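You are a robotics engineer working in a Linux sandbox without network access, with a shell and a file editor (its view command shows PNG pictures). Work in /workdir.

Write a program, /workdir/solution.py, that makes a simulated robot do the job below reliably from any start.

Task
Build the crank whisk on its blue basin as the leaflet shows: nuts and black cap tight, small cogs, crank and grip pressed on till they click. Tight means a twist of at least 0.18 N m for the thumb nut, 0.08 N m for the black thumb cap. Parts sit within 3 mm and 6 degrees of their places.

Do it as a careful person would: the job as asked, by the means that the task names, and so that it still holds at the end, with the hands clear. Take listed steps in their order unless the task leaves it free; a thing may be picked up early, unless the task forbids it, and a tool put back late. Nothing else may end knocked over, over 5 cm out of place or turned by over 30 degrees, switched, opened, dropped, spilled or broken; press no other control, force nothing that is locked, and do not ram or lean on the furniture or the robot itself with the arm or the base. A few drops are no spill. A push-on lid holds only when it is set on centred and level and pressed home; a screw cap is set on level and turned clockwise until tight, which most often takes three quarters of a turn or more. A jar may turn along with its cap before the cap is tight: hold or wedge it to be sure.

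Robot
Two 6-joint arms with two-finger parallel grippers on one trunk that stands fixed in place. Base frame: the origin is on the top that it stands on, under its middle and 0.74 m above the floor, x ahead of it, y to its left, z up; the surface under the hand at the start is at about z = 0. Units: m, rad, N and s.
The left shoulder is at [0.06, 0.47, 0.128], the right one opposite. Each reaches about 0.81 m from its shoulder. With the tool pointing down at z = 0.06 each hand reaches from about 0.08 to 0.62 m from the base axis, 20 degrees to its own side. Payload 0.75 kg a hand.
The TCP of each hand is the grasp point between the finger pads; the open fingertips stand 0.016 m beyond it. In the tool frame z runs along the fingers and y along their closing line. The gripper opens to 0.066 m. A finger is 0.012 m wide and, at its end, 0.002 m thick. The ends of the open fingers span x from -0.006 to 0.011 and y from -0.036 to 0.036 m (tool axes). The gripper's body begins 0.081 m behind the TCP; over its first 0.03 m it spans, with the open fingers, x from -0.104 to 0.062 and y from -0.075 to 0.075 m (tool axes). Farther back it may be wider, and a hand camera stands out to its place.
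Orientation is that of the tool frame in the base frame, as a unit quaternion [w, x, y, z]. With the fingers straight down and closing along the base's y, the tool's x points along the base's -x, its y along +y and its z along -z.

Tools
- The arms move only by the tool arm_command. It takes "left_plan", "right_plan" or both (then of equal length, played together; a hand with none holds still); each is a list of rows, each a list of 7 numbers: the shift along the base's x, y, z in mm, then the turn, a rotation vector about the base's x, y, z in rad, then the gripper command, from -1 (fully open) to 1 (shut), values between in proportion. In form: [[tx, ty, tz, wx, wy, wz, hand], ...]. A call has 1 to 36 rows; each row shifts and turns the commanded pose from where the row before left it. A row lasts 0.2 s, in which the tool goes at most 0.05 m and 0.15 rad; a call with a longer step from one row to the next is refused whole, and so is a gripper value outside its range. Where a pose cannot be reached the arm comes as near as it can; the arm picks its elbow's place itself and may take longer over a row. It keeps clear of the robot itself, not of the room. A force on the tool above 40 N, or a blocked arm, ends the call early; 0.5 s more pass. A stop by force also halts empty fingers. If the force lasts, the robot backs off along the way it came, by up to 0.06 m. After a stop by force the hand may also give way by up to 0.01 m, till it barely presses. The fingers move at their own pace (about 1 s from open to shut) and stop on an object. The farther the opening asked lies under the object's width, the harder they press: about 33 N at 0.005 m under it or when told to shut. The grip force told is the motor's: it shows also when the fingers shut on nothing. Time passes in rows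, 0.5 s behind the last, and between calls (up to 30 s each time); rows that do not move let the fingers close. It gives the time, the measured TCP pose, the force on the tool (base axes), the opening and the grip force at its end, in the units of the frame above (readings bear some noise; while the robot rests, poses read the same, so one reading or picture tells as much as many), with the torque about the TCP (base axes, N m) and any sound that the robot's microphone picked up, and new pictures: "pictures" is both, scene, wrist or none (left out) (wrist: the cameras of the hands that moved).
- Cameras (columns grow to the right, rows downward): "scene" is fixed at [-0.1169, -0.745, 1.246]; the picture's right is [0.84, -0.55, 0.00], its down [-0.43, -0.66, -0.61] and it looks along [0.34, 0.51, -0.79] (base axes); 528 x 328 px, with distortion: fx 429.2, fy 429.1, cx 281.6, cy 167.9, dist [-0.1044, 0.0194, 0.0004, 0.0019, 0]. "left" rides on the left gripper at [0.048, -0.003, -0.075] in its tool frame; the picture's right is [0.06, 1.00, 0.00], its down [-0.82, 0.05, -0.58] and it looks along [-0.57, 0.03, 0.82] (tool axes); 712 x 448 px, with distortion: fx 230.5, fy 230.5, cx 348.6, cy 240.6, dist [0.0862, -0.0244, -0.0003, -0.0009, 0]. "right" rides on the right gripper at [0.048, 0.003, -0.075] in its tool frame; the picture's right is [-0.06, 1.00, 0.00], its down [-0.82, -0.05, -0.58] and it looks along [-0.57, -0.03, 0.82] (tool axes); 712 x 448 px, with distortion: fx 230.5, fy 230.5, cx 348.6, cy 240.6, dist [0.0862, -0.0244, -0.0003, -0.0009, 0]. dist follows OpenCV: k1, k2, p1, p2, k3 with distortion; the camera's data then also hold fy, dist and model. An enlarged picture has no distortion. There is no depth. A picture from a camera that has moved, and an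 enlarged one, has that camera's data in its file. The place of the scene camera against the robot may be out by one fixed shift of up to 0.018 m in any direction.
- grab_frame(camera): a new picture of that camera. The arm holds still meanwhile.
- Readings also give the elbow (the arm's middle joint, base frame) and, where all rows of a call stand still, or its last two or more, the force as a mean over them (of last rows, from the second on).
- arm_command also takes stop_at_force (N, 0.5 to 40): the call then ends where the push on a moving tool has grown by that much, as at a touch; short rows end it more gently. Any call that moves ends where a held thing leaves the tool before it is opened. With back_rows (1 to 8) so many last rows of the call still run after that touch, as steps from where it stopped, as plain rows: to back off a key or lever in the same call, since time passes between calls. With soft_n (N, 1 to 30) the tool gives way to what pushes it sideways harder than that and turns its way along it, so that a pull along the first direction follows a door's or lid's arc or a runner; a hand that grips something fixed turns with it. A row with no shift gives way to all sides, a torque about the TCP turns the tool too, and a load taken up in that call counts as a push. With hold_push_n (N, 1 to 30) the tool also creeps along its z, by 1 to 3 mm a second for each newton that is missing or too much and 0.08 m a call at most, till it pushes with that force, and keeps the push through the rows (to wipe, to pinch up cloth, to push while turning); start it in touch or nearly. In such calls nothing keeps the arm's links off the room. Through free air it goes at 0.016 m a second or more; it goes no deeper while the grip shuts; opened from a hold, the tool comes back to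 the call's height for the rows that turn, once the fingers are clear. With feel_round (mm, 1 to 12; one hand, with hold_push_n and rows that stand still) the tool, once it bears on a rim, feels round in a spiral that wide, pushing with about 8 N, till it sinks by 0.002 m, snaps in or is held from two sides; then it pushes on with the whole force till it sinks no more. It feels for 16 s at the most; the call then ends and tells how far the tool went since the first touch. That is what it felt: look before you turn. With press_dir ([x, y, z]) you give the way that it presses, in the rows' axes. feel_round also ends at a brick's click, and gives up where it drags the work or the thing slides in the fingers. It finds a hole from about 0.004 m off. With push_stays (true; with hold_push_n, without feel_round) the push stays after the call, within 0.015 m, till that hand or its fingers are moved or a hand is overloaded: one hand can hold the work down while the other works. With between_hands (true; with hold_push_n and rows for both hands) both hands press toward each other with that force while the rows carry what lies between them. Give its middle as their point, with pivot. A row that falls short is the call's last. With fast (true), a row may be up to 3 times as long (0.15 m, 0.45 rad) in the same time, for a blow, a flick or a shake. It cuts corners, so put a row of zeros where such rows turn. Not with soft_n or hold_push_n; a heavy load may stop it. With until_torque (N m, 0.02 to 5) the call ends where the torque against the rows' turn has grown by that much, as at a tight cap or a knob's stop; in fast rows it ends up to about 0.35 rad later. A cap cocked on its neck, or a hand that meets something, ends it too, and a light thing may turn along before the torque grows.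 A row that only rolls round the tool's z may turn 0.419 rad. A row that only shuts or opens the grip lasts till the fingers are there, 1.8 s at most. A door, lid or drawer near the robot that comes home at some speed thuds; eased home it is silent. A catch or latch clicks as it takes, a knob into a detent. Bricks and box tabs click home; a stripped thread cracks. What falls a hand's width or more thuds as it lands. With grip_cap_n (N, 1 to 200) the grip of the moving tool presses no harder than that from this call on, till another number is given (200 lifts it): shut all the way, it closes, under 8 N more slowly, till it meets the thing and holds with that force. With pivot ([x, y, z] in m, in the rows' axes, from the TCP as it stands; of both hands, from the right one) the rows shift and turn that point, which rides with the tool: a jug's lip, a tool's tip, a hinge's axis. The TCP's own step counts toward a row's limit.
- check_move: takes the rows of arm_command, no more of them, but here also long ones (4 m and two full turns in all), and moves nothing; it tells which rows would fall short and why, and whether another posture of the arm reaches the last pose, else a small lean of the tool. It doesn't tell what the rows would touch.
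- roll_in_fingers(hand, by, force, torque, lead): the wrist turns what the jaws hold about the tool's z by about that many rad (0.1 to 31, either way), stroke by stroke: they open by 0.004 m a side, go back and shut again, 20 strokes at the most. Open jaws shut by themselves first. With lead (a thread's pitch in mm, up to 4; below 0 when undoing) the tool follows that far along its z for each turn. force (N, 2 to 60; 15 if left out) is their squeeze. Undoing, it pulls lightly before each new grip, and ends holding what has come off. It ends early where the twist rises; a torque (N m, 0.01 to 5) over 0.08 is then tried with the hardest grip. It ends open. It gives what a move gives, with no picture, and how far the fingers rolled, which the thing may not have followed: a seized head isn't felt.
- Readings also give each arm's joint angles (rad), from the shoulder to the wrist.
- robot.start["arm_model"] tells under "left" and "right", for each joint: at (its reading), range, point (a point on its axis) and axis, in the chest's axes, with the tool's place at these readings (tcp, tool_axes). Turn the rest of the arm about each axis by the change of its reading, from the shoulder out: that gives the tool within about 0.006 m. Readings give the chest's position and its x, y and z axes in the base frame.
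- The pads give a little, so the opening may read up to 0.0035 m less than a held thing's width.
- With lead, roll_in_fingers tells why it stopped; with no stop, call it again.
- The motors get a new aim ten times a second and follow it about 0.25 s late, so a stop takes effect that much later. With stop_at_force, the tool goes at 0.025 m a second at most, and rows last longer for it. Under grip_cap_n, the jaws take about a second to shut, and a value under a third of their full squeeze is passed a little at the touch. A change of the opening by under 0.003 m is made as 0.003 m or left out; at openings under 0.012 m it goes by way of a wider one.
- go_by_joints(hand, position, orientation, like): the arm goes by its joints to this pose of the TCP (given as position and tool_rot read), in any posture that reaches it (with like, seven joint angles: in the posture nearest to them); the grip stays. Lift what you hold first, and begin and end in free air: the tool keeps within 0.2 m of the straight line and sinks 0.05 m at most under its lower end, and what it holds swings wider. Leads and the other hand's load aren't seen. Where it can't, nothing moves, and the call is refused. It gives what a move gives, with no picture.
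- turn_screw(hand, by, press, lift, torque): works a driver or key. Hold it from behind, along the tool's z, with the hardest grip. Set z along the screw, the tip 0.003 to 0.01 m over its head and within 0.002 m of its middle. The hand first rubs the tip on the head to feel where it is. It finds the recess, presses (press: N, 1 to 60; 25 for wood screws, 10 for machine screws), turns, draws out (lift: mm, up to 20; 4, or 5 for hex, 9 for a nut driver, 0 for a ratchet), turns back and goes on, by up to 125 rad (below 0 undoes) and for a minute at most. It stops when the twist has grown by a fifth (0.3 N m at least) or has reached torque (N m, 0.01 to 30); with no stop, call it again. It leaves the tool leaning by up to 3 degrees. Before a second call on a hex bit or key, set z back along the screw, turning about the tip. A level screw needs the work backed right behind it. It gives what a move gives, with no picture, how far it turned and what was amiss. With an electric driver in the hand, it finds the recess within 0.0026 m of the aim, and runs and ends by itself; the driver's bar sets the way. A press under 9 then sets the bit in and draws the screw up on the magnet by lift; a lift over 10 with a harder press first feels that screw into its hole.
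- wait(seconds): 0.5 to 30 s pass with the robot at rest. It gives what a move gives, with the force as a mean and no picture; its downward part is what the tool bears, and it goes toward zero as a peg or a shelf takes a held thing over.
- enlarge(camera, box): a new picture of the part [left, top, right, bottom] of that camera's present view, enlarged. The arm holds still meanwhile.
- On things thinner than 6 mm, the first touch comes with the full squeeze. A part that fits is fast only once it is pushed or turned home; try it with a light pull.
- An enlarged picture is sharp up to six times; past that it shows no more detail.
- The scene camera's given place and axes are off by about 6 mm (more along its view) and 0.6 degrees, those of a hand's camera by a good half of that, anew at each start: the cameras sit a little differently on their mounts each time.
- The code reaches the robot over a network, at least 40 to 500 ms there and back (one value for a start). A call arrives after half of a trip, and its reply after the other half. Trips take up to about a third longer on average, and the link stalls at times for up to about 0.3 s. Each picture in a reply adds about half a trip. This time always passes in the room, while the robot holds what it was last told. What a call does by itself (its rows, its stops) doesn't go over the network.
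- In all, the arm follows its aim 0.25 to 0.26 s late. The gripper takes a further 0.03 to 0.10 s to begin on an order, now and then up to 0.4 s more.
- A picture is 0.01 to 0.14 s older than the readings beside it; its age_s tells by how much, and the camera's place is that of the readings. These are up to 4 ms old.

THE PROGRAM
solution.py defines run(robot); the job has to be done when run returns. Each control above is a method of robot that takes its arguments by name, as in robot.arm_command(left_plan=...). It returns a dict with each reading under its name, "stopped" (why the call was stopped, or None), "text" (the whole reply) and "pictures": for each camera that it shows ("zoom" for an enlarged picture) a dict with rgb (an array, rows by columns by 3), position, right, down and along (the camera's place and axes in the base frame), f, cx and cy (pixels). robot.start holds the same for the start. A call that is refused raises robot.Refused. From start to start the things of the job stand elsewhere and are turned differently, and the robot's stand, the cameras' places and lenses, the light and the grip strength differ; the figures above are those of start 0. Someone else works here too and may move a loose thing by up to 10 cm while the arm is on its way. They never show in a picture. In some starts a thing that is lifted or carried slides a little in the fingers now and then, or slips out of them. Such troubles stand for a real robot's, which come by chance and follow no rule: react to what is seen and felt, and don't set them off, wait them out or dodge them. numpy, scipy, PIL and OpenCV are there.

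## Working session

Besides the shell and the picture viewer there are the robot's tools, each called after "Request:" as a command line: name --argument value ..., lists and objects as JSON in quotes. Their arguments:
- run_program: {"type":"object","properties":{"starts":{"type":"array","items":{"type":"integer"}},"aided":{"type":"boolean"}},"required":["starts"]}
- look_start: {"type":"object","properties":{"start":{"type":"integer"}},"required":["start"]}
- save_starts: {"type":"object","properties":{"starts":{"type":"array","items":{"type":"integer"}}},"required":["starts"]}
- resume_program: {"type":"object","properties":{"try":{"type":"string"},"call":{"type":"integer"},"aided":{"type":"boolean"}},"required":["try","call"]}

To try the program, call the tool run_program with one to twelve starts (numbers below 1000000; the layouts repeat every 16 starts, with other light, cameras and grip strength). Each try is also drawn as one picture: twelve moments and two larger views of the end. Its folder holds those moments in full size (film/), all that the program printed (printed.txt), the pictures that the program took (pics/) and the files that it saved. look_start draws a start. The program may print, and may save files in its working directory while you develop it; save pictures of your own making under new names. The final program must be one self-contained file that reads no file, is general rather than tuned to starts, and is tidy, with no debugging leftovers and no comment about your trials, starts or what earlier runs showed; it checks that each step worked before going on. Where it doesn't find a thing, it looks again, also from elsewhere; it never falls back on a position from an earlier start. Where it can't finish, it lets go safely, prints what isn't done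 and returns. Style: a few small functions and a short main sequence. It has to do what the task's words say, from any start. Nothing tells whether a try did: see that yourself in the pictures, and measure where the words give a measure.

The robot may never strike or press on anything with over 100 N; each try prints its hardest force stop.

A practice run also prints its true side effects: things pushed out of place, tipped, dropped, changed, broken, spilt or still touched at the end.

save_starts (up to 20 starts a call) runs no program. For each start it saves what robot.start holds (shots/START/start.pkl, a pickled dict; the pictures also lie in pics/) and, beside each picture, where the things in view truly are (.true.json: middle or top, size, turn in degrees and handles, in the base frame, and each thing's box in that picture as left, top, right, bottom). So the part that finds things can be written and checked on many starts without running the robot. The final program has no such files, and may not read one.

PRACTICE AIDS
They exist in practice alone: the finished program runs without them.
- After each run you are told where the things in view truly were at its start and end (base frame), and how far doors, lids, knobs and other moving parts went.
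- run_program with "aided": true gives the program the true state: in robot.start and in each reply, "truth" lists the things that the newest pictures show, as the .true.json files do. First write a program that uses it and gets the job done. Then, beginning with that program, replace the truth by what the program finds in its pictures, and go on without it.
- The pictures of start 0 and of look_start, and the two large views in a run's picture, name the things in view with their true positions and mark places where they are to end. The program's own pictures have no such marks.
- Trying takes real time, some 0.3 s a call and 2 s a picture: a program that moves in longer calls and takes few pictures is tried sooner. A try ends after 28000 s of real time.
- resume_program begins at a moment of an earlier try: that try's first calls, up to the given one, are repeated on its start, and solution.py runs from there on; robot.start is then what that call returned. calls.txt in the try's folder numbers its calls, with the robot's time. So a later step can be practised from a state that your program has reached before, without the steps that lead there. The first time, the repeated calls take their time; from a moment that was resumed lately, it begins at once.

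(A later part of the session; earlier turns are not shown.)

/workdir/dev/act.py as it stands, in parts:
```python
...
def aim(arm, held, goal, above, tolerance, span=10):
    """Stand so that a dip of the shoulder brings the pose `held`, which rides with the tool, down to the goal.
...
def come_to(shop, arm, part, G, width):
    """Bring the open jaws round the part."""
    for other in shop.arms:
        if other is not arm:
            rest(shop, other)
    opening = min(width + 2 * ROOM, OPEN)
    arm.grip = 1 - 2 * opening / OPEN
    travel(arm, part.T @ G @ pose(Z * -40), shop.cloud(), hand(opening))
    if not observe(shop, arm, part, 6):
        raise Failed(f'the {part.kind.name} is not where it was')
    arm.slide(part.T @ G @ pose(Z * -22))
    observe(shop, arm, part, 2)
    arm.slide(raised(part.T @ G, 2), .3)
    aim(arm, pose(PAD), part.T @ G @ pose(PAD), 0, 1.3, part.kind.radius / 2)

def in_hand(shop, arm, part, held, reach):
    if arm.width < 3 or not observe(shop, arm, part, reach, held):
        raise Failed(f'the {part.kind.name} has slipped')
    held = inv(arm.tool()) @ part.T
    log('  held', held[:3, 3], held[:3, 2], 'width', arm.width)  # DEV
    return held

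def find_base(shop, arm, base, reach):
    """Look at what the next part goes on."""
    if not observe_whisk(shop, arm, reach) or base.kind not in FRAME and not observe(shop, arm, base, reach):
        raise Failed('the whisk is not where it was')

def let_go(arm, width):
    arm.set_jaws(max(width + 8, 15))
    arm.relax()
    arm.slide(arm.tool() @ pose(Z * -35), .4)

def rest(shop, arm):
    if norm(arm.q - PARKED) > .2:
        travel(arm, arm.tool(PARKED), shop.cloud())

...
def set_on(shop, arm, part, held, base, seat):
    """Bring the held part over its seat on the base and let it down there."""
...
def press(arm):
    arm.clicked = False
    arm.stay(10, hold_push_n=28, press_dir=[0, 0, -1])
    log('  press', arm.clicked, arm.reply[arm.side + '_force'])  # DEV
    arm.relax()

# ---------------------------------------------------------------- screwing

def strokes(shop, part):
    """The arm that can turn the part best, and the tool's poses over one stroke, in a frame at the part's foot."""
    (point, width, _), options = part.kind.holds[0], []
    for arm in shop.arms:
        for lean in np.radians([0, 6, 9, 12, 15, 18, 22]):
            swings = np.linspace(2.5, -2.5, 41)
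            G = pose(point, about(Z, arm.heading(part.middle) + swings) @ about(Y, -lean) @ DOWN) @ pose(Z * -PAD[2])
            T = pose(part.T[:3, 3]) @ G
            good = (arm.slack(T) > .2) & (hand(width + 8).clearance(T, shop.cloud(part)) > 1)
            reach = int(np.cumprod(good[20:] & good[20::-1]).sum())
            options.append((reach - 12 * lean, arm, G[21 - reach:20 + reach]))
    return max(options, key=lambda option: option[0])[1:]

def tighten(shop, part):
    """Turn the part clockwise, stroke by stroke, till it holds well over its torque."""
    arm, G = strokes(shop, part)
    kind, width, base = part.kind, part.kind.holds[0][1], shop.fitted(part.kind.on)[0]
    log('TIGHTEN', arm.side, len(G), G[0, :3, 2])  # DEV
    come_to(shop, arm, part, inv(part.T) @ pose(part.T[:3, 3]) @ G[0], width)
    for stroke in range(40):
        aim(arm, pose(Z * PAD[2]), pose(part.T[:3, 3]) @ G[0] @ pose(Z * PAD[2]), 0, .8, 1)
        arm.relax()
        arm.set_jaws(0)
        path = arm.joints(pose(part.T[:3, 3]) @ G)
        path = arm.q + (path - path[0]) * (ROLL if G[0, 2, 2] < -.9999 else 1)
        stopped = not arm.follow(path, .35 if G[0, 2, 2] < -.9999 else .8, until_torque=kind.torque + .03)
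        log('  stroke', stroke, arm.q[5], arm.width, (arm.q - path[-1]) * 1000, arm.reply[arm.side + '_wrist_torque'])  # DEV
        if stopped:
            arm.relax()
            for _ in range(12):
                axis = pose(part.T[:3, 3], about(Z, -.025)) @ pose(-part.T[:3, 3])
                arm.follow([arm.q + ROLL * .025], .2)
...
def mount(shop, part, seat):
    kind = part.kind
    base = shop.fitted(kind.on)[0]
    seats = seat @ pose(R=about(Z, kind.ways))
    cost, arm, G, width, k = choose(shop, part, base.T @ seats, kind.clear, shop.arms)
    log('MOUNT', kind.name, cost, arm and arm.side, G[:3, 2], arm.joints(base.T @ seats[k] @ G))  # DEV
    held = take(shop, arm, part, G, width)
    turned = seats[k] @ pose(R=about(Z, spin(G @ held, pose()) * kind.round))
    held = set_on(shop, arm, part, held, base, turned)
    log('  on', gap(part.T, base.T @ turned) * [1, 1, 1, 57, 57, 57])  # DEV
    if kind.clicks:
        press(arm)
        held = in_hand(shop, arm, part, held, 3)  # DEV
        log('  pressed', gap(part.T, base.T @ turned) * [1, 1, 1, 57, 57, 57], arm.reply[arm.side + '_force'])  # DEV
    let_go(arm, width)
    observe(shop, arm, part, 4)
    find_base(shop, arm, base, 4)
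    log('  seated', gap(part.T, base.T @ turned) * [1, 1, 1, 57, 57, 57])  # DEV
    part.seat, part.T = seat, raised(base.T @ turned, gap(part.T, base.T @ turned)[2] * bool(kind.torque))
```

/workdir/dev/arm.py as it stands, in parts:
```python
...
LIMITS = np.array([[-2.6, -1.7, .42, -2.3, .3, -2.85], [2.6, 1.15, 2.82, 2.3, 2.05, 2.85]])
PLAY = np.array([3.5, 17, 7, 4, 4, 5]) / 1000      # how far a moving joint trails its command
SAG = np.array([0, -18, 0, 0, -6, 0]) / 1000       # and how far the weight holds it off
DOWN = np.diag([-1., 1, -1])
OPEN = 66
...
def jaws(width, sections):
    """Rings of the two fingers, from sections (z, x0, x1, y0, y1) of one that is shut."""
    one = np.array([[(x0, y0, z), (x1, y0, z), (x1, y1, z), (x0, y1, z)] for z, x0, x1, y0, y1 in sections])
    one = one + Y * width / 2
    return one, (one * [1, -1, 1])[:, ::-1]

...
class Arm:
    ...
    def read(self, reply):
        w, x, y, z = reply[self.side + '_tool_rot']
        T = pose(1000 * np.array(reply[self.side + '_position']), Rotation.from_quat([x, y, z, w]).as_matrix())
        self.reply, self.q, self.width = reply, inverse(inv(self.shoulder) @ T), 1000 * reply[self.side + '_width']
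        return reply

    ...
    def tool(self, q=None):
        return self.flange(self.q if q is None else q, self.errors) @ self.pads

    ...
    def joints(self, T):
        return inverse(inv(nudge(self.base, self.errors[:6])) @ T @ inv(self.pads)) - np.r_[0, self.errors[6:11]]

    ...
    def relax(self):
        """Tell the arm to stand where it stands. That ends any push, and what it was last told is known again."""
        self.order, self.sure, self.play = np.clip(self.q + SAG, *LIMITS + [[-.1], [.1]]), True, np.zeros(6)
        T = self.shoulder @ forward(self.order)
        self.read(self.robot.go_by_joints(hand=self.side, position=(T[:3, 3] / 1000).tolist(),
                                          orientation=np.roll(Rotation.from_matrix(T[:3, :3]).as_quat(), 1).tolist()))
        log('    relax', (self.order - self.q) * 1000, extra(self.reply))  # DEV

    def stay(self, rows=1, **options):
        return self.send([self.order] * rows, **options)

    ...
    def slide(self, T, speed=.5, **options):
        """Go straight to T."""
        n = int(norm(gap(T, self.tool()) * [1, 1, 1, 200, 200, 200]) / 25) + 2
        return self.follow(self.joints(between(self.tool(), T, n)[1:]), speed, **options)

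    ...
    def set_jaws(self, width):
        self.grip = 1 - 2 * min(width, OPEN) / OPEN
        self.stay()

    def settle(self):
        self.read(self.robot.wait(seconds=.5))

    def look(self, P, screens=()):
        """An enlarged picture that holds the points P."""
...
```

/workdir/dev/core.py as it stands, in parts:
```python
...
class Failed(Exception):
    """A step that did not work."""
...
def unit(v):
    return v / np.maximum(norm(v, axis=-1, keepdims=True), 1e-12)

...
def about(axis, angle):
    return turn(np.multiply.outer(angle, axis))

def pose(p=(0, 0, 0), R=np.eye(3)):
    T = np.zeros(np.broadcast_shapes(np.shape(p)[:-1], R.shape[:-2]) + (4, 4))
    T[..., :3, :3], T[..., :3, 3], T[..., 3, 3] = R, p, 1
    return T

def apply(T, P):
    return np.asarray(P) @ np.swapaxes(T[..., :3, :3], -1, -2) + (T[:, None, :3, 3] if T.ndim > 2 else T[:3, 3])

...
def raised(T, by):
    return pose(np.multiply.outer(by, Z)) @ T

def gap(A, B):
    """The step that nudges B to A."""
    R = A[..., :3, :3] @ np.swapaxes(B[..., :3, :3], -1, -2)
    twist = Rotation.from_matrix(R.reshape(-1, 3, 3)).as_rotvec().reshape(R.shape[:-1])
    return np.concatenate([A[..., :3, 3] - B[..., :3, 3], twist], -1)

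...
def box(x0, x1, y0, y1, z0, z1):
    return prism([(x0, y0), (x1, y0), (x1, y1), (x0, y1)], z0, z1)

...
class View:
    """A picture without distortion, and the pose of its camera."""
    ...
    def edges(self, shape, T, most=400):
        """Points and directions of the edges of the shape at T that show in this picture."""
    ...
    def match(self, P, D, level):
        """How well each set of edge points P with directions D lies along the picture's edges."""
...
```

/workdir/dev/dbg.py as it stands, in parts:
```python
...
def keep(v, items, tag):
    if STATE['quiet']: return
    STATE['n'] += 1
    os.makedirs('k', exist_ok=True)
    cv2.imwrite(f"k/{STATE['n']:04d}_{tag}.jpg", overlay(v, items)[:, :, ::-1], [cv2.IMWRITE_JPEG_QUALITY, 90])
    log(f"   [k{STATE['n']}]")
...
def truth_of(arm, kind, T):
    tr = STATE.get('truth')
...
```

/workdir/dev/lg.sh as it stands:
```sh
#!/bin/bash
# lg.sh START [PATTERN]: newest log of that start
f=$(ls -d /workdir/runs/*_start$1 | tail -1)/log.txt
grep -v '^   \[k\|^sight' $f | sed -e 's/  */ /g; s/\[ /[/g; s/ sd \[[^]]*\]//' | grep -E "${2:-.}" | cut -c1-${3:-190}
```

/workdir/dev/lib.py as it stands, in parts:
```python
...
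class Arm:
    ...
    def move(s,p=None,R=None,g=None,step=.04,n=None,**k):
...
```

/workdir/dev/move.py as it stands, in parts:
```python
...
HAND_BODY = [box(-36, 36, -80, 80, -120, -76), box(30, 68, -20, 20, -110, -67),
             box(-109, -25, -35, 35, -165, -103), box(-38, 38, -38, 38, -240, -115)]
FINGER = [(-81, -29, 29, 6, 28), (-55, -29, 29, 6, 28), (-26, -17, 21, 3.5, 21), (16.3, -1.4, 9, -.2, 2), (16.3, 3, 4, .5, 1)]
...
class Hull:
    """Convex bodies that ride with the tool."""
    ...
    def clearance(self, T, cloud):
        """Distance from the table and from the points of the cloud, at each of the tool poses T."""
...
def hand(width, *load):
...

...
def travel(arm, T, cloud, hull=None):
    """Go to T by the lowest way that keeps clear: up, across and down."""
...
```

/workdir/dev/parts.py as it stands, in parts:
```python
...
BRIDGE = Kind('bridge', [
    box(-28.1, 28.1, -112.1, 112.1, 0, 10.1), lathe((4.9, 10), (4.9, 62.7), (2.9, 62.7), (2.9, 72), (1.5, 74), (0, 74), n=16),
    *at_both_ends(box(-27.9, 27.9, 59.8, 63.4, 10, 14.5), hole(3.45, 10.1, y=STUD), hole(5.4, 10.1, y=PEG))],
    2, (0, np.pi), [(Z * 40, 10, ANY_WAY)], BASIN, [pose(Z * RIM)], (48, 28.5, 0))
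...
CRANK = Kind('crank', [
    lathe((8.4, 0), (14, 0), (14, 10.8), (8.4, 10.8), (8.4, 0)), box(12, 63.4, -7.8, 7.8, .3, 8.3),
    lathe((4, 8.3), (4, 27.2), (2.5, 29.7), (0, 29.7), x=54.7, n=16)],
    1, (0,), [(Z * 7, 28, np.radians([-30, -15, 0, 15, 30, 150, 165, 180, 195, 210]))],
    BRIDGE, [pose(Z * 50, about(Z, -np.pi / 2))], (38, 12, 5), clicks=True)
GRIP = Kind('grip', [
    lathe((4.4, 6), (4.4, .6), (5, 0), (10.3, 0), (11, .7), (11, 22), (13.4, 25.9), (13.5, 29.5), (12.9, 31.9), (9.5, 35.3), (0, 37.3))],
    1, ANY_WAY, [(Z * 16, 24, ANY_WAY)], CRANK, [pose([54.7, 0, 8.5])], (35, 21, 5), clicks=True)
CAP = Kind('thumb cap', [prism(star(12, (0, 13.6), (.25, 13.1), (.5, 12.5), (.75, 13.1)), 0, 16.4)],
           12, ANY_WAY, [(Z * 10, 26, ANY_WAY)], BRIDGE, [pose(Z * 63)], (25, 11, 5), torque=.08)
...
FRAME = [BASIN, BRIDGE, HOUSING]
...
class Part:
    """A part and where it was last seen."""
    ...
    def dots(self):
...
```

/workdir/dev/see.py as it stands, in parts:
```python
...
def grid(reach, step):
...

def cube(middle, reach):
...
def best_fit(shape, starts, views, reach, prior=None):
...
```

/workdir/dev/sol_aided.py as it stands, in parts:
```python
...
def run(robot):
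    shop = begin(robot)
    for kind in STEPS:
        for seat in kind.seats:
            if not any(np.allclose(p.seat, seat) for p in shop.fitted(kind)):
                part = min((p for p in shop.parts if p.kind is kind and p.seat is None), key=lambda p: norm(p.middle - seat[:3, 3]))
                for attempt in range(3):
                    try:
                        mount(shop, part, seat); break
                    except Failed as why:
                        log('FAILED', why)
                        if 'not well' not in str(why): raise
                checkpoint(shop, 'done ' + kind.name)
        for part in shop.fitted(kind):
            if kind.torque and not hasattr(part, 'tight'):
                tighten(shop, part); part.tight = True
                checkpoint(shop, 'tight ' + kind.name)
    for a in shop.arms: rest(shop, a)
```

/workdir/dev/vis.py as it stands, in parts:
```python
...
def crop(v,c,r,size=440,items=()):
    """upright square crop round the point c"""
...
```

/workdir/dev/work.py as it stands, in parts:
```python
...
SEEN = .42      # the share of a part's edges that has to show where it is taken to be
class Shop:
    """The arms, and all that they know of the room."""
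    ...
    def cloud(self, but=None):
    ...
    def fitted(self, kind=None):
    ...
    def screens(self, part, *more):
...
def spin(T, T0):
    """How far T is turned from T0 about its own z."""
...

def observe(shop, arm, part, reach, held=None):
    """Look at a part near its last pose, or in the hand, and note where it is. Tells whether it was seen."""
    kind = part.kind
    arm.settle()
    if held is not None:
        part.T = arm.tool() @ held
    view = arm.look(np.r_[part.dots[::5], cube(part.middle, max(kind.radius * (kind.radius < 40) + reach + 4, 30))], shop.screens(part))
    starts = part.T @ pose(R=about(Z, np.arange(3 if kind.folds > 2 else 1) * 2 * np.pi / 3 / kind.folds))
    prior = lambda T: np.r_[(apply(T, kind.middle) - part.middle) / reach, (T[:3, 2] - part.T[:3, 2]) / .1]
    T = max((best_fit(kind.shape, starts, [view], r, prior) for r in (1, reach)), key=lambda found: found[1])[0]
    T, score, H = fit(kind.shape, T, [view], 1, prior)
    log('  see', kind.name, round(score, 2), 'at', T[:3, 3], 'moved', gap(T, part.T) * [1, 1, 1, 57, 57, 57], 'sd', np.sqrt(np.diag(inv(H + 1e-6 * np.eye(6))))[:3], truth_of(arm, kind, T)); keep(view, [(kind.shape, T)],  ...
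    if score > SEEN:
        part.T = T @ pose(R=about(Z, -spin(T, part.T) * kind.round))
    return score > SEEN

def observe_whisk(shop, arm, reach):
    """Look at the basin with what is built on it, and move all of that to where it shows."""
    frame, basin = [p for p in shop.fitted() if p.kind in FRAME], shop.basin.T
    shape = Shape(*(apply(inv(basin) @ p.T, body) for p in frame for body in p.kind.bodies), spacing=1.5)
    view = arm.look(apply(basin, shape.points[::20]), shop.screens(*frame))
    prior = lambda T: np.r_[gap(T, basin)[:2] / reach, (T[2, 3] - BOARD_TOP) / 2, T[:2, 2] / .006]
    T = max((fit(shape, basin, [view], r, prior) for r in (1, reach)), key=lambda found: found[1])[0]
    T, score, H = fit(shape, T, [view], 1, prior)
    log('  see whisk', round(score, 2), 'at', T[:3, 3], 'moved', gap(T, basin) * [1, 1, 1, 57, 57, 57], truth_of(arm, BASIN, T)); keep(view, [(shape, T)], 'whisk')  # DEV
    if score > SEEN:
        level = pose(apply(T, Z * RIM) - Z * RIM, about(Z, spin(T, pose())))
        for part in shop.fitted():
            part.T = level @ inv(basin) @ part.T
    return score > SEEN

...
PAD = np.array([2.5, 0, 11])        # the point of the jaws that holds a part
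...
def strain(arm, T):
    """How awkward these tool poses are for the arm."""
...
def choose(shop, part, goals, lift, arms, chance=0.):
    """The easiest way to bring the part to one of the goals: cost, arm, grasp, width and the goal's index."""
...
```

View /tmp/m.png

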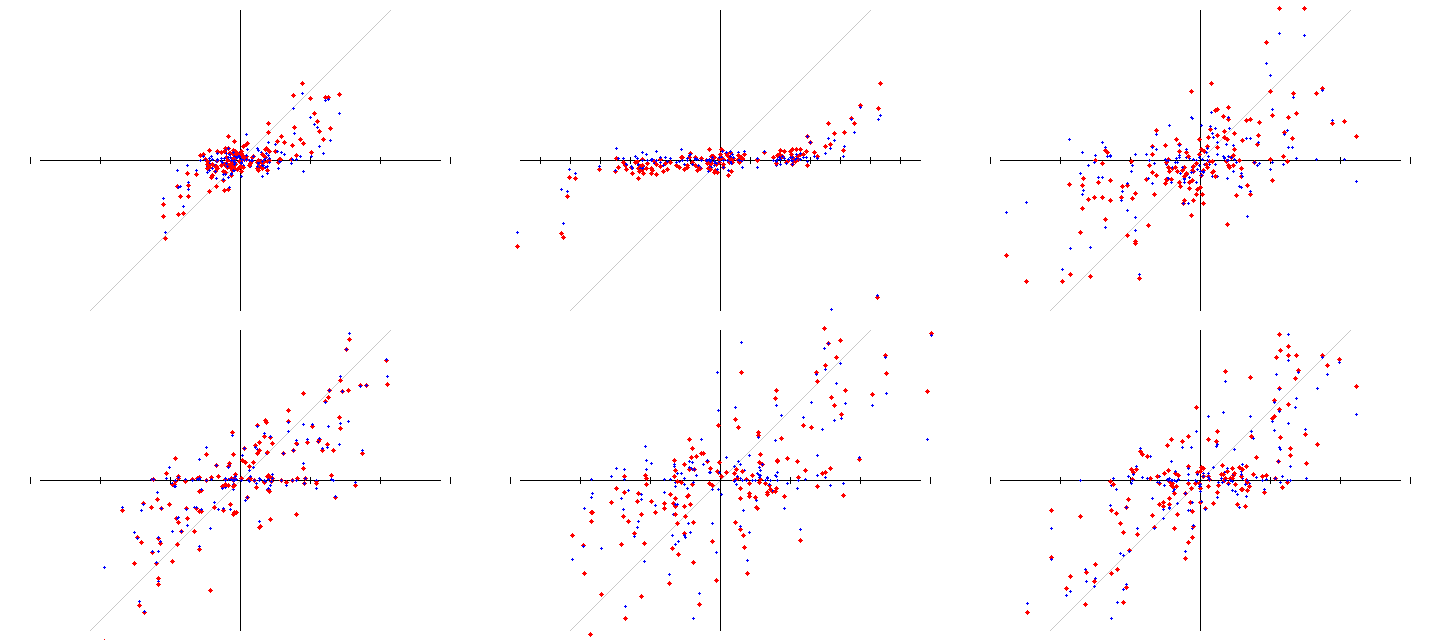

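```bash
cd /workdir && dev/lg.sh 0 '.' 230 | awk '/MOUNT grip/{c++} c>=1' | head -12; grep -n ' 10[01][0-9]\.' runs/027_start0/calls.txt | head -16 | tr '\n' ';'; python -c "
from PIL import Image
im=Image.open('runs/021_start0/film.png'); print(im.size)
w,h=im.size; im.crop((0,h-int(h*.42),w,h)).save('/tmp/m.png')"
```

```text
MOUNT grip 4.25 right [0.5 0. -0.87] [0.96 0.15 1.59 -0.01 0.9 -0.03]
 travel [-45.49 -449.88 53.49] spare 5.0 top 232.272
 see grip 0.8 at [-37.95 -392.43 23.92] moved [-5.3 1.23 1.91 1.49 -2.44 -3.15] | err [-0.33 -1.19 1.79] tilt 84.3/85 yaw 155.0
 see grip 0.76 at [-37.63 -392.34 23.65] moved [0.32 0.09 -0.27 0.77 2.17 -0.17] | err [0. -1.11 1.48] tilt 84.4/85 yaw 155.0
 >> 1010.4 stopped in row 1 (right hand): the force on the tool passed its limit at 40 N (the readings are from after the stop); the commanded pose is now the measured one
 relax [0. -18. 0. 0. -6. 0.] 
 aim 6 1.43 above 2.452
 width 24.2 33.1 held0 [8.84 -1.38 27.08]
 see grip 0.8 at [-36.7 -392.21 56.14] moved [0.25 0.2 -0.03 -0.15 -0.67 1.42] | err [0.32 -0.08 1.03] tilt 84.2/84 yaw 155.0
 held [8.97 -1.21 27.32] [-0.49 0.04 -0.87] width 24.2
 travel [-6.86 -64.04 229.02] spare 0.552 top 229.015
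 see grip 0.76 at [-1.91 -57.18 203.55] moved [0.06 0.09 -0.08 -0.07 -0.06 1.46] | err [-0.07 0.73 1.2 ] tilt 0.6/1 yaw -92.0
769:769 1001.2 s arm_command;770:770 1003.2 s arm_command;771:771 1004.3 s wait;772:772 1004.4 s enlarge;773:773 1005.3 s arm_command;774:774 1006.4 s wait;775:775 1006.5 s enlarge;776:776 1007.6 s arm_command;777:777 1008.4 s arm_command;778:778 1009.2 s arm_command;779:779 1010.4 s arm_command;780:780 1011.2 s go_by_joints;781:781 1012.0 s arm_command;782:782 1012.8 s arm_command;783:783 1013.6 s arm_command;784:784 1015.1 s arm_command;(1280, 1000)
```

View /tmp/m.png

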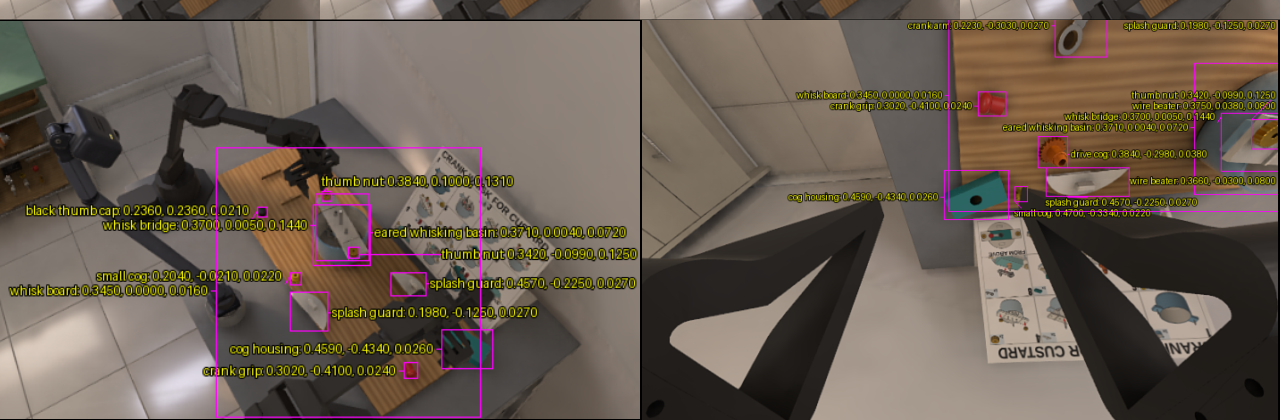

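```bash
cd /workdir && cat >> dev/aided.py <<'E'
def load(pattern):
    import glob
    d = pickle.load(open(glob.glob(pattern)[0], 'rb')); shop = Shop.__new__(Shop); shop.arms = []
    for ad in d['arms']:
        a = Arm.__new__(Arm); a.__dict__.update(ad); shop.arms.append(a)
    shop.parts = []
    for n, pd in d['parts']:
        p = Part.__new__(Part); p.__dict__.update(pd); p.kind = {k.name: k for k in [BASIN] + STEPS}[n]; shop.parts.append(p)
    shop.basin = shop.parts[0]
    return shop
E
cat > /tmp/t1.py <<'E'
import sys; sys.path.insert(0,'/workdir/dev')
from aided import *
STATE['quiet']=True
shop=load('/workdir/runs/027_start0/ck/997.7*')
part=[p for p in shop.parts if p.kind is GRIP][0]
base=shop.fitted(CRANK)[0]
seats=GRIP.seats[0]@pose(R=about(Z,GRIP.ways))
cost,arm,G,width,k=choose(shop,part,base.T@seats,GRIP.clear,shop.arms)
T=part.T@G; print(cost,arm.side,T, arm.joints(T), arm.base[:3,3], part.T)
for b in HAND_BODY+list(jaws(38,FINGER)):
    print(Hull(b).clearance(T[None],shop.cloud(part)), apply(T,b.reshape(-1,3))[:,2].min())
E
OMP_NUM_THREADS=1 python /tmp/t1.py; ls runs/027_start0/k | tail -8 | tr '\n' ' '
```

```text
4.2503728039215956 right [[   0.17    0.97    0.17  -38.64]
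 [   0.59   -0.24    0.77 -419.03]
 [   0.79   -0.03   -0.61   28.96]
 [   0.      0.      0.      1.  ]] [-0.43  0.14  2.52  1.05  1.12  0.54] [-305.   -445.75  128.  ] [[  -0.06    0.97   -0.23  -32.64]
 [  -0.13   -0.24   -0.96 -393.66]
 [  -0.99   -0.03    0.14   22.01]
 [   0.      0.      0.      1.  ]]
[25.] 45.05823056477432
[25.] 93.2092977070065
[5.15] 5.147197112856329
[25.] 68.48412247631663
[5.32] 17.31624644807432
[6.35] 18.3510634646953
0166_crank.jpg 0167_whisk.jpg 0168_grip.jpg 0169_grip.jpg 0170_grip.jpg 0171_grip.jpg 0172_whisk.jpg 0173_crank.jpg 
```

```bash
cd /workdir && python - <<'E'
def sub(f,a,b):
    s=open(f).read(); assert s.count(a)==1,(f,a,s.count(a)); open(f,'w').write(s.replace(a,b))
sub('dev/arm.py',"PLAY = np.array([3.5, 17, 7, 4, 4, 5]) / 1000 ","PLAY = np.array([3, 17, 4, 2, 2, 2.5]) / 1000 ")
sub('dev/move.py',"box(-109, -25, -35, 35, -165, -103)","box(-114, -25, -38, 38, -168, -98)")
s=open('dev/work.py').read()
i=s.index('def observe('); j=s.index('def observe_whisk')
s=s[:i]+'''def locate(view, kind, guesses, reach, prior, tries=3):
    """The pose of a part in a view, from guesses that may be that far off, and the share of its edges that show there."""
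    ray = apply(guesses[0], kind.middle) - view.T[:3, 3]
    pixel = norm(ray) / view.f
    level = int(np.clip(np.log2(max(reach / 5, .5) / pixel), 1, 4))
    step = pixel * 2 ** level
    side = unit(np.cross(view.T[:3, 1], ray))
    shifts = grid(reach, step) @ [side, np.cross(unit(ray), side), Z]
    ranked = []
    for T in guesses:
        P, D = view.edges(kind.shape, T, 100)
        scores = view.match(P + shifts[:, None], D, level) if len(P) > 10 else [-1]
        ranked.append((np.max(scores), pose(shifts[np.argmax(scores)]) @ T))
    ranked.sort(key=lambda guess: -guess[0])
    phases = pose(R=about(Z, np.arange(3 if kind.folds > 2 else 1) * 2 * np.pi / 3 / kind.folds))
    T = best_fit(kind.shape, [guesses[0], *(T for _, T in ranked[:tries])], [view], 2 * step, prior)[0]
    return best_fit(kind.shape, T @ phases, [view], 1, prior)[:2]

def observe(shop, arm, part, reach, held=None, turns=np.eye(3)[None]):
    """Look at a part near its last pose, or in the hand, and note where it is. Tells whether it was seen."""
    kind = part.kind
    arm.settle()
    if held is not None:
        part.T = arm.tool() @ held
    guesses = part.T @ pose(R=turns)
    view = arm.look(np.r_[apply(guesses, kind.dots[::5]).reshape(-1, 3), cube(part.middle, max(kind.radius * (kind.radius < 40) + reach + 4, 30))], shop.screens(part))
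    anchor = kind.middle * (len(turns) == 1)
    prior = lambda T: np.r_[(apply(T, anchor) - apply(part.T, anchor)) / reach, (T[:3, 2] - part.T[:3, 2]) / .1]
    T, score = locate(view, kind, guesses, reach, prior)
    log('  see', kind.name, round(score, 2), 'at', T[:3, 3], 'moved', gap(T, part.T) * [1, 1, 1, 57, 57, 57], truth_of(arm, kind, T)); keep(view, [(kind.shape, T)], kind.name.split()[-1])  # DEV
    if score > SEEN:
        part.T = T @ pose(R=about(Z, -spin(T, part.T) * kind.round))
    return score > SEEN

def observe_crank(shop, arm):
    """It turns freely on its post."""
    return observe(shop, arm, shop.fitted(CRANK)[0], 1.5, turns=about(Z, np.radians(np.r_[0:40:2.5, -40:0:2.5])))

'''+s[j:]
open('dev/work.py','w').write(s)
s=open('dev/act.py').read()
i=s.index("    travel(arm, part.T @ G @ pose(Z * -40)"); j=s.index('def in_hand')
s=s[:i]+'''    planned = part.T @ G @ pose(PAD)

    def grasp():
        now = part.T @ G @ pose(PAD)
        return pose(now[:3, 3], about(Z, gap(now, planned)[5]) @ planned[:3, :3]) @ pose(-PAD)

    travel(arm, grasp() @ pose(Z * -40), shop.cloud(), hand(opening))
    for reach, back in ((8, 22), (2, 2)):
        if not observe(shop, arm, part, reach):
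            raise Failed(f'the {part.kind.name} is not where it was')
        arm.slide(grasp() @ pose(Z * -back), .4)
    aim(arm, pose(PAD), grasp() @ pose(PAD), 0, 1.3, part.kind.radius / 2)

'''+s[j:]
s=s.replace("base.kind not in FRAME and not observe(shop, arm, base, reach):","base.kind is CRANK and not observe_crank(shop, arm):")
s=s.replace('''    arm.clicked = False
    arm.stay(10, hold_push_n=28, press_dir=[0, 0, -1])
    log('  press', arm.clicked, arm.reply[arm.side + '_force'])  # DEV
    arm.relax()
''','''    """Push the held part down till it clicks. Tells whether it has."""
    for force in (18, 26, 32):
        if not arm.clicked:
            arm.stay(6, hold_push_n=force, press_dir=[0, 0, -1])
            log('  press', force, arm.clicked, arm.reply[arm.side + '_force'])  # DEV
    arm.relax()
    return arm.clicked
''')
i=s.index("    held = set_on(shop, arm, part, held, base, turned)")
s=s[:i]+'''    arm.clicked = False
    held = set_on(shop, arm, part, held, base, turned)
    log('  on', gap(part.T, base.T @ turned) * [1, 1, 1, 57, 57, 57])  # DEV
    home = not kind.clicks or press(arm)
    let_go(arm, width)
    find_base(shop, arm, base, 6)
    part.T = raised(base.T @ turned, kind.rest * (not kind.clicks or not home))
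    seen = observe(shop, arm, part, 4)
    off = gap(part.T, base.T @ turned)
    log('  seated', seen, home, off * [1, 1, 1, 57, 57, 57])  # DEV
    if not (seen and home and norm(off[:2]) < 3 and off[2] < kind.rest + 3):
        raise Failed(f'the {kind.name} is not in its place')
    part.seat, part.T = seat, raised(base.T @ turned, off[2] * bool(kind.torque))

def align_crank(shop):
    """Bring the crank back along the bridge: the jaws close in on its grip from both sides."""
    (bridge,), (crank,), (grip,) = (shop.fitted(kind) for kind in (BRIDGE, CRANK, GRIP))
    G = pose(GRIP.seats[0][:3, 3] + Z * 29, about(Y, .2) @ DOWN) @ pose(-PAD)
    arm = min(shop.arms, key=lambda arm: strain(arm, crank.T @ G))
    for _ in range(8):
        arm.grip = -1
        travel(arm, raised(crank.T @ G, 35), shop.cloud(), hand(OPEN))
        find_base(shop, arm, crank, 6)
        grip.T = crank.T @ grip.seat
        off = spin(crank.T, bridge.T @ crank.seat)
        log('CRANK off', off * 57, arm.side, arm.q)  # DEV
        if abs(off) < .035:
            return
        goal = crank.T @ pose(R=about(Z, -np.clip(off, -.22, .22))) @ G
        arm.slide(raised(goal, 25))
        arm.slide(raised(goal, 2), .3)
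        aim(arm, pose(PAD), goal @ pose(PAD), 0, .8)
        arm.set_jaws(0)
        arm.set_jaws(OPEN)
        arm.slide(raised(goal, 35))
        crank.T = goal @ inv(G)
    raise Failed('the crank does not stay along the bridge')
'''
open('dev/act.py','w').write(s)
sub('dev/sol_aided.py',"    for a in shop.arms: rest(shop, a)","    align_crank(shop)\n    for a in shop.arms: rest(shop, a)")
sub('dev/sol_aided.py',"if 'not well' not in str(why): raise","if 'not well' not in str(why) and 'its place' not in str(why): raise")
E
cp dev/sol_aided.py solution.py; grep 'CK done housing' runs/027_start*/log.txt; cat > /tmp/t1.py <<'E'
import sys; sys.path.insert(0,'/workdir/dev')
from aided import *
STATE['quiet']=True
shop=load('/workdir/runs/027_start0/ck/997.7*')
b=shop.fitted(BRIDGE)[0]; c=shop.fitted(CRANK)[0]
for p in shop.parts:
    if p.kind is GRIP: p.T=c.T@GRIP.seats[0]; p.seat=GRIP.seats[0]
    if p.kind is CAP: p.T=raised(b.T@CAP.seats[0],5); p.seat=CAP.seats[0]; cap=p
arm,G=strokes(shop,cap); print(arm.side,len(G),G[0,:3,2])
for a in shop.arms:
  for lean in (.2,0,-.2):
    G = pose(GRIP.seats[0][:3, 3] + Z * 29, about(Y, lean) @ DOWN) @ pose(-PAD); print(a.side,lean,a.joints(c.T@G),strain(a,c.T@G),strain(a,raised(c.T@G,35)),hand(OPEN).clearance((c.T@G)[None],shop.cloud()))
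E
OMP_NUM_THREADS=1 python /tmp/t1.py
```

```text
runs/027_start0/log.txt:== CK done housing call 725 t 950.9
runs/027_start27/log.txt:== CK done housing call 763 t 1062.8
right 19 [-0.14  0.22 -0.97]
left 0.2 [-1.12  0.88  0.39  0.12  2.04  0.61] 1012.8703504887859 1014.4256453295375 [19.64]
left 0 [-1.09  0.85  0.39  0.01  1.9   0.6 ] 1009.0733635364774 1010.0948946167026 [19.65]
left -0.2 [-1.05  0.83  0.39 -0.11  1.75  0.61] 1007.2125561773555 1007.6311744968624 [19.63]
right 0.2 [0.92 0.37 1.15 0.09 1.48 2.54] 0.5963580447384051 0.6019069023410102 [19.64]
right 0 [ 0.97  0.53  0.88 -0.02  1.76  2.59] 1.0363133827042608 4.927608389808022 [19.65]
right -0.2 [ 1.01  0.79  0.43 -0.12  2.12  2.58] 1015.5113407176084 1019.6819053786271 [19.63]
```

```bash
cd /workdir && sed -i 's/G = pose(GRIP.seats\[0\]\[:3, 3\] + Z \* 29, about(Y, .2) @ DOWN) @ pose(-PAD)/G = pose(GRIP.seats[0][:3, 3] + Z * 29, about(Y, .2) @ DOWN @ about(Z, np.pi)) @ pose(-PAD)/' dev/act.py && grep -c 'DOWN @ about(Z, np.pi)' dev/act.py && cat > /tmp/t1.py <<'E'
import sys; sys.path.insert(0,'/workdir/dev')
from aided import *
import time
STATE['quiet']=True
im=cv2.imread('/workdir/runs/027_start0/k/0166_crank.jpg')
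v=View(im,900,(356,224),pose([0,0,200],np.diag([1.,-1,-1])))
t=time.time(); print(locate(v,CRANK,pose()@pose(R=about(Z,np.radians(np.r_[0:40:2.5,-40:0:2.5]))),1.5,None)[1],time.time()-t)
t=time.time(); print(locate(v,COG,pose()[None],8,None)[1],time.time()-t)
t=time.time(); print(locate(v,BEATER,pose(R=about(Y,1.6))[None],8,None)[1],time.time()-t)
E
OMP_NUM_THREADS=1 python /tmp/t1.py
```

```text
1
0.21774444847814287 0.10766077041625977
0.26688243476709117 0.053485870361328125
0.15298288120022135 0.06304407119750977
```

Request:
run_program --starts '[0,27,4,6]' --aided true

```text
start 0: the program crashed; ended at 1364 s after 1005 calls; force stops 1, the hardest at 51 N; side effects: cw guard1 is still touched; picture: runs/028_start0/film.png
truly, at the start (base frame, m): eared whisking basin middle [0.345, 0.0, 0.072], turned -90.0 degrees; whisk bridge middle [0.335, 0.3, 0.061], turned -90.0 degrees; wire beater middle [0.504, 0.146, 0.068], turned 80.0 degrees; wire beater middle [0.473, 0.341, 0.068], turned 51.0 degrees; splash guard middle [0.457, -0.225, 0.027], turned -90.0 degrees; splash guard middle [0.198, -0.125, 0.027], turned -83.0 degrees; drive cog middle [0.384, -0.298, 0.038], turned -108.0 degrees; cog housing middle [0.459, -0.434, 0.026], turned 110.0 degrees; small cog middle [0.204, -0.021, 0.022], turned -89.0 degrees; thumb nut middle [0.267, 0.169, 0.02], turned -70.0 degrees; small cog middle [0.47, -0.334, 0.022], turned 143.0 degrees; thumb nut middle [0.215, 0.165, 0.02], turned -175.0 degrees; crank arm middle [0.223, -0.302, 0.027], turned 152.0 degrees; black thumb cap middle [0.236, 0.236, 0.021], turned -98.0 degrees; crank grip middle [0.309, -0.412, 0.025], turned 77.0 degrees; whisk board middle [0.345, 0.0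, 0.016], turned -90.0 degrees
truly, at the end (base frame, m): eared whisking basin middle [0.346, -0.002, 0.072], turned -88.0 degrees; whisk bridge middle [0.347, -0.002, 0.144], turned -88.0 degrees; wire beater middle [0.345, 0.033, 0.08], turned 63.0 degrees; wire beater middle [0.348, -0.036, 0.08], turned 2.0 degrees; splash guard middle [0.458, -0.225, 0.027], turned -90.0 degrees; splash guard middle [0.403, -0.001, 0.147], turned -89.0 degrees; drive cog middle [0.347, -0.002, 0.143], turned -58.0 degrees; cog housing middle [0.346, -0.002, 0.131], turned -88.0 degrees; small cog middle [0.345, 0.032, 0.128], turned 138.0 degrees; thumb nut middle [0.343, 0.095, 0.125], turned -87.0 degrees; small cog middle [0.348, -0.036, 0.128], turned -146.0 degrees; thumb nut middle [0.35, -0.098, 0.125], turned -147.0 degrees; crank arm middle [0.347, -0.028, 0.172], turned -92.0 degrees; black thumb cap middle [0.347, -0.002, 0.179], turned 80.0 degrees; crank grip middle [0.346, -0.059, 0.185], turned -110.0 degrees; whisk board middle [0.345, 0.0, 0.016], turned -90.0 degrees
Traceback (most recent call last):
  File "solution.py", line 11, in run
    mount(shop, part, seat); break
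    ~~~~~^^^^^^^^^^^^^^^^^^
  File "/workdir/dev/act.py", line 202, in mount
    held = set_on(shop, arm, part, held, base, turned)
  File "/workdir/dev/act.py", line 125, in set_on
    held = in_hand(shop, arm, part, held, 3)
  File "/workdir/dev/act.py", line 82, in in_hand
    raise Failed(f'the {part.kind.name} has slipped')
core.Failed: the guard has slipped

start 27: the program crashed; ended at 370 s after 296 calls; force stops 0; side effects: cw bridge is still touched; picture: runs/028_start27/film.png
truly, at the start (base frame, m): eared whisking basin middle [0.345, 0.0, 0.072], turned -90.0 degrees; whisk bridge middle [0.335, 0.3, 0.061], turned -90.0 degrees; wire beater middle [0.508, 0.133, 0.068], turned 120.0 degrees; wire beater middle [0.419, 0.278, 0.068], turned -122.0 degrees; splash guard middle [0.457, -0.225, 0.027], turned -90.0 degrees; splash guard middle [0.367, -0.225, 0.027], turned -90.0 degrees; drive cog middle [0.239, -0.16, 0.038], turned 132.0 degrees; cog housing middle [0.303, -0.39, 0.026], turned 68.0 degrees; small cog middle [0.239, -0.015, 0.022], turned -180.0 degrees; thumb nut middle [0.223, 0.077, 0.02], turned 79.0 degrees; small cog middle [0.191, -0.024, 0.022], turned 15.0 degrees; thumb nut middle [0.193, 0.188, 0.02], turned 57.0 degrees; crank arm middle [0.183, -0.24, 0.027], turned -97.0 degrees; black thumb cap middle [0.314, 0.158, 0.021], turned -67.0 degrees; crank grip middle [0.397, -0.415, 0.025], turned 21.0 degrees; whisk board middle [0.345, 0.0, 0.016], turned -90.0 degrees
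truly, at the end (base frame, m): eared whisking basin middle [0.344, 0.001, 0.072], turned -91.0 degrees; whisk bridge middle [0.343, 0.001, 0.178], turned -85.0 degrees; wire beater middle [0.344, 0.035, 0.08], turned 88.0 degrees; wire beater middle [0.343, -0.033, 0.08], turned -166.0 degrees; splash guard middle [0.457, -0.225, 0.027], turned -90.0 degrees; splash guard middle [0.367, -0.225, 0.027], turned -90.0 degrees; drive cog middle [0.239, -0.16, 0.038], turned 132.0 degrees; cog housing middle [0.303, -0.39, 0.026], turned 68.0 degrees; small cog middle [0.239, -0.015, 0.022], turned -180.0 degrees; thumb nut middle [0.223, 0.077, 0.02], turned 79.0 degrees; small cog middle [0.191, -0.024, 0.022], turned 15.0 degrees; thumb nut middle [0.193, 0.188, 0.02], turned 57.0 degrees; crank arm middle [0.183, -0.24, 0.027], turned -97.0 degrees; black thumb cap middle [0.314, 0.158, 0.021], turned -67.0 degrees; crank grip middle [0.394, -0.408, 0.024], turned 99.0 degrees; whisk board middle [0.345, 0.0, 0.016], turned -90.0 degrees
Traceback (most recent call last):
  File "solution.py", line 11, in run
    mount(shop, part, seat); break
    ~~~~~^^^^^^^^^^^^^^^^^^
  File "/workdir/dev/act.py", line 202, in mount
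    held = set_on(shop, arm, part, held, base, turned)
  File "/workdir/dev/act.py", line 135, in set_on
    raise Failed(f'the {kind.name} does not go on')
core.Failed: the bridge does not go on

start 4: the program crashed; ended at 1000 s after 736 calls; force stops 0; side effects: cw cover is still touched; cw crank is still touched; picture: runs/028_start4/film.png
truly, at the start (base frame, m): eared whisking basin middle [0.345, 0.0, 0.072], turned -90.0 degrees; whisk bridge middle [0.335, 0.3, 0.061], turned -90.0 degrees; wire beater middle [0.48, 0.208, 0.068], turned -153.0 degrees; wire beater middle [0.487, 0.342, 0.068], turned -55.0 degrees; splash guard middle [0.426, -0.268, 0.027], turned 100.0 degrees; splash guard middle [0.191, -0.214, 0.027], turned -104.0 degrees; drive cog middle [0.338, -0.237, 0.038], turned 146.0 degrees; cog housing middle [0.441, -0.474, 0.023], turned 7.0 degrees; small cog middle [0.192, -0.017, 0.022], turned -162.0 degrees; thumb nut middle [0.31, -0.145, 0.02], turned 4.0 degrees; small cog middle [0.395, -0.158, 0.022], turned -128.0 degrees; thumb nut middle [0.273, 0.249, 0.02], turned 59.0 degrees; crank arm middle [0.321, -0.319, 0.027], turned 115.0 degrees; black thumb cap middle [0.233, 0.055, 0.021], turned -47.0 degrees; crank grip middle [0.228, -0.334, 0.024], turned 90.0 degrees; whisk board middle [0.345, 0.0, 0.016], turned -90.0 degrees
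truly, at the end (base frame, m): eared whisking basin middle [0.346, -0.001, 0.072], turned -89.0 degrees; whisk bridge middle [0.347, -0.001, 0.144], turned -89.0 degrees; wire beater middle [0.346, 0.033, 0.08], turned -179.0 degrees; wire beater middle [0.347, -0.035, 0.08], turned -107.0 degrees; splash guard middle [0.426, -0.268, 0.027], turned 100.0 degrees; splash guard middle [0.191, -0.214, 0.027], turned -104.0 degrees; drive cog middle [0.346, -0.001, 0.143], turned 134.0 degrees; cog housing middle [0.347, 0.0, 0.131], turned 91.0 degrees; small cog middle [0.346, 0.033, 0.128], turned -149.0 degrees; thumb nut middle [0.347, -0.098, 0.125], turned 7.0 degrees; thumb nut middle [0.345, 0.096, 0.125], turned 26.0 degrees; crank arm middle [0.347, -0.026, 0.174], turned -88.0 degrees; black thumb cap middle [0.233, 0.055, 0.021], turned -47.0 degrees; crank grip middle [0.229, -0.334, 0.024], turned 90.0 degrees; whisk board middle [0.345, 0.0, 0.016], turned -90.0 degrees; whisk leaflet middle [0.628, -0.308, 0.133], turned -89.0 degrees
Traceback (most recent call last):
  File "solution.py", line 11, in run
    mount(shop, part, seat); break
    ~~~~~^^^^^^^^^^^^^^^^^^
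  File "/workdir/dev/act.py", line 204, in mount
    home = not kind.clicks or press(arm)
                              ~~~~~^^^^^
  File "/workdir/dev/act.py", line 141, in press
    arm.stay(6, hold_push_n=force, press_dir=[0, 0, -1])
    ~~~~~~~~^^^^^^^^^^^^^^^^^^^^^^^^^^^^^^^^^^^^^^^^^^^^
  File "/workdir/dev/arm.py", line 112, in stay
    return self.send([self.order] * rows, **options)
           ~~~~~~~~~^^^^^^^^^^^^^^^^^^^^^^^^^^^^^^^^
  File "/workdir/dev/arm.py", line 95, in send
    reply = self.read(self.robot.arm_command(**{self.side + '_plan': plan}, **options))
                      ~~~~~~~~~~~~~~~~~~~~~~^^^^^^^^^^^^^^^^^^^^^^^^^^^^^^^^^^^^^^^^^^
  File "/workdir/dev/dbg.py", line 53, in call
    r = f(**k)
Refused: 32 is not a number from 1 to 30

start 6: the program crashed; ended at 138 s after 122 calls; force stops 0; side effects: none; picture: runs/028_start6/film.png
truly, at the start (base frame, m): eared whisking basin middle [0.345, 0.0, 0.072], turned -90.0 degrees; whisk bridge middle [0.335, 0.3, 0.061], turned -90.0 degrees; wire beater middle [0.502, 0.123, 0.068], turned 37.0 degrees; wire beater middle [0.417, 0.39, 0.068], turned 62.0 degrees; splash guard middle [0.457, -0.225, 0.027], turned -90.0 degrees; splash guard middle [0.346, -0.253, 0.027], turned -95.0 degrees; drive cog middle [0.403, -0.484, 0.031], turned -39.0 degrees; cog housing middle [0.359, -0.394, 0.026], turned 12.0 degrees; small cog middle [0.232, 0.015, 0.022], turned 140.0 degrees; thumb nut middle [0.192, 0.082, 0.02], turned -151.0 degrees; small cog middle [0.491, -0.378, 0.022], turned -169.0 degrees; thumb nut middle [0.425, 0.21, 0.02], turned -42.0 degrees; crank arm middle [0.2, -0.218, 0.027], turned 135.0 degrees; black thumb cap middle [0.209, 0.429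, 0.021], turned -58.0 degrees; crank grip middle [0.293, -0.279, 0.024], turned -20.0 degrees; whisk board middle [0.345, 0.0, 0.016], turned -90.0 degrees
truly, at the end (base frame, m): eared whisking basin middle [0.345, 0.0, 0.072], turned -90.0 degrees; whisk bridge middle [0.335, 0.3, 0.061], turned -90.0 degrees; wire beater middle [0.46, 0.036, 0.034], turned -42.0 degrees; wire beater middle [0.417, 0.39, 0.068], turned 62.0 degrees; splash guard middle [0.457, -0.225, 0.027], turned -90.0 degrees; splash guard middle [0.346, -0.253, 0.027], turned -95.0 degrees; drive cog middle [0.403, -0.484, 0.031], turned -39.0 degrees; cog housing middle [0.359, -0.394, 0.026], turned 12.0 degrees; small cog middle [0.232, 0.015, 0.022], turned 140.0 degrees; thumb nut middle [0.192, 0.082, 0.02], turned -151.0 degrees; small cog middle [0.491, -0.378, 0.022], turned -169.0 degrees; thumb nut middle [0.425, 0.21, 0.02], turned -42.0 degrees; crank arm middle [0.2, -0.218, 0.027], turned 135.0 degrees; black thumb cap middle [0.209, 0.429, 0.021], turned -58.0 degrees; crank grip middle [0.293, -0.279, 0.024], turned -20.0 degrees; whisk board middle [0.345, 0.0, 0.016], turned -90.0 degrees
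Traceback (most recent call last):
  File "solution.py", line 11, in run
    mount(shop, part, seat); break
    ~~~~~^^^^^^^^^^^^^^^^^^
  File "/workdir/dev/act.py", line 202, in mount
    held = set_on(shop, arm, part, held, base, turned)
  File "/workdir/dev/act.py", line 125, in set_on
    held = in_hand(shop, arm, part, held, 3)
  File "/workdir/dev/act.py", line 82, in in_hand
    raise Failed(f'the {part.kind.name} has slipped')
core.Failed: the beater has slipped
```

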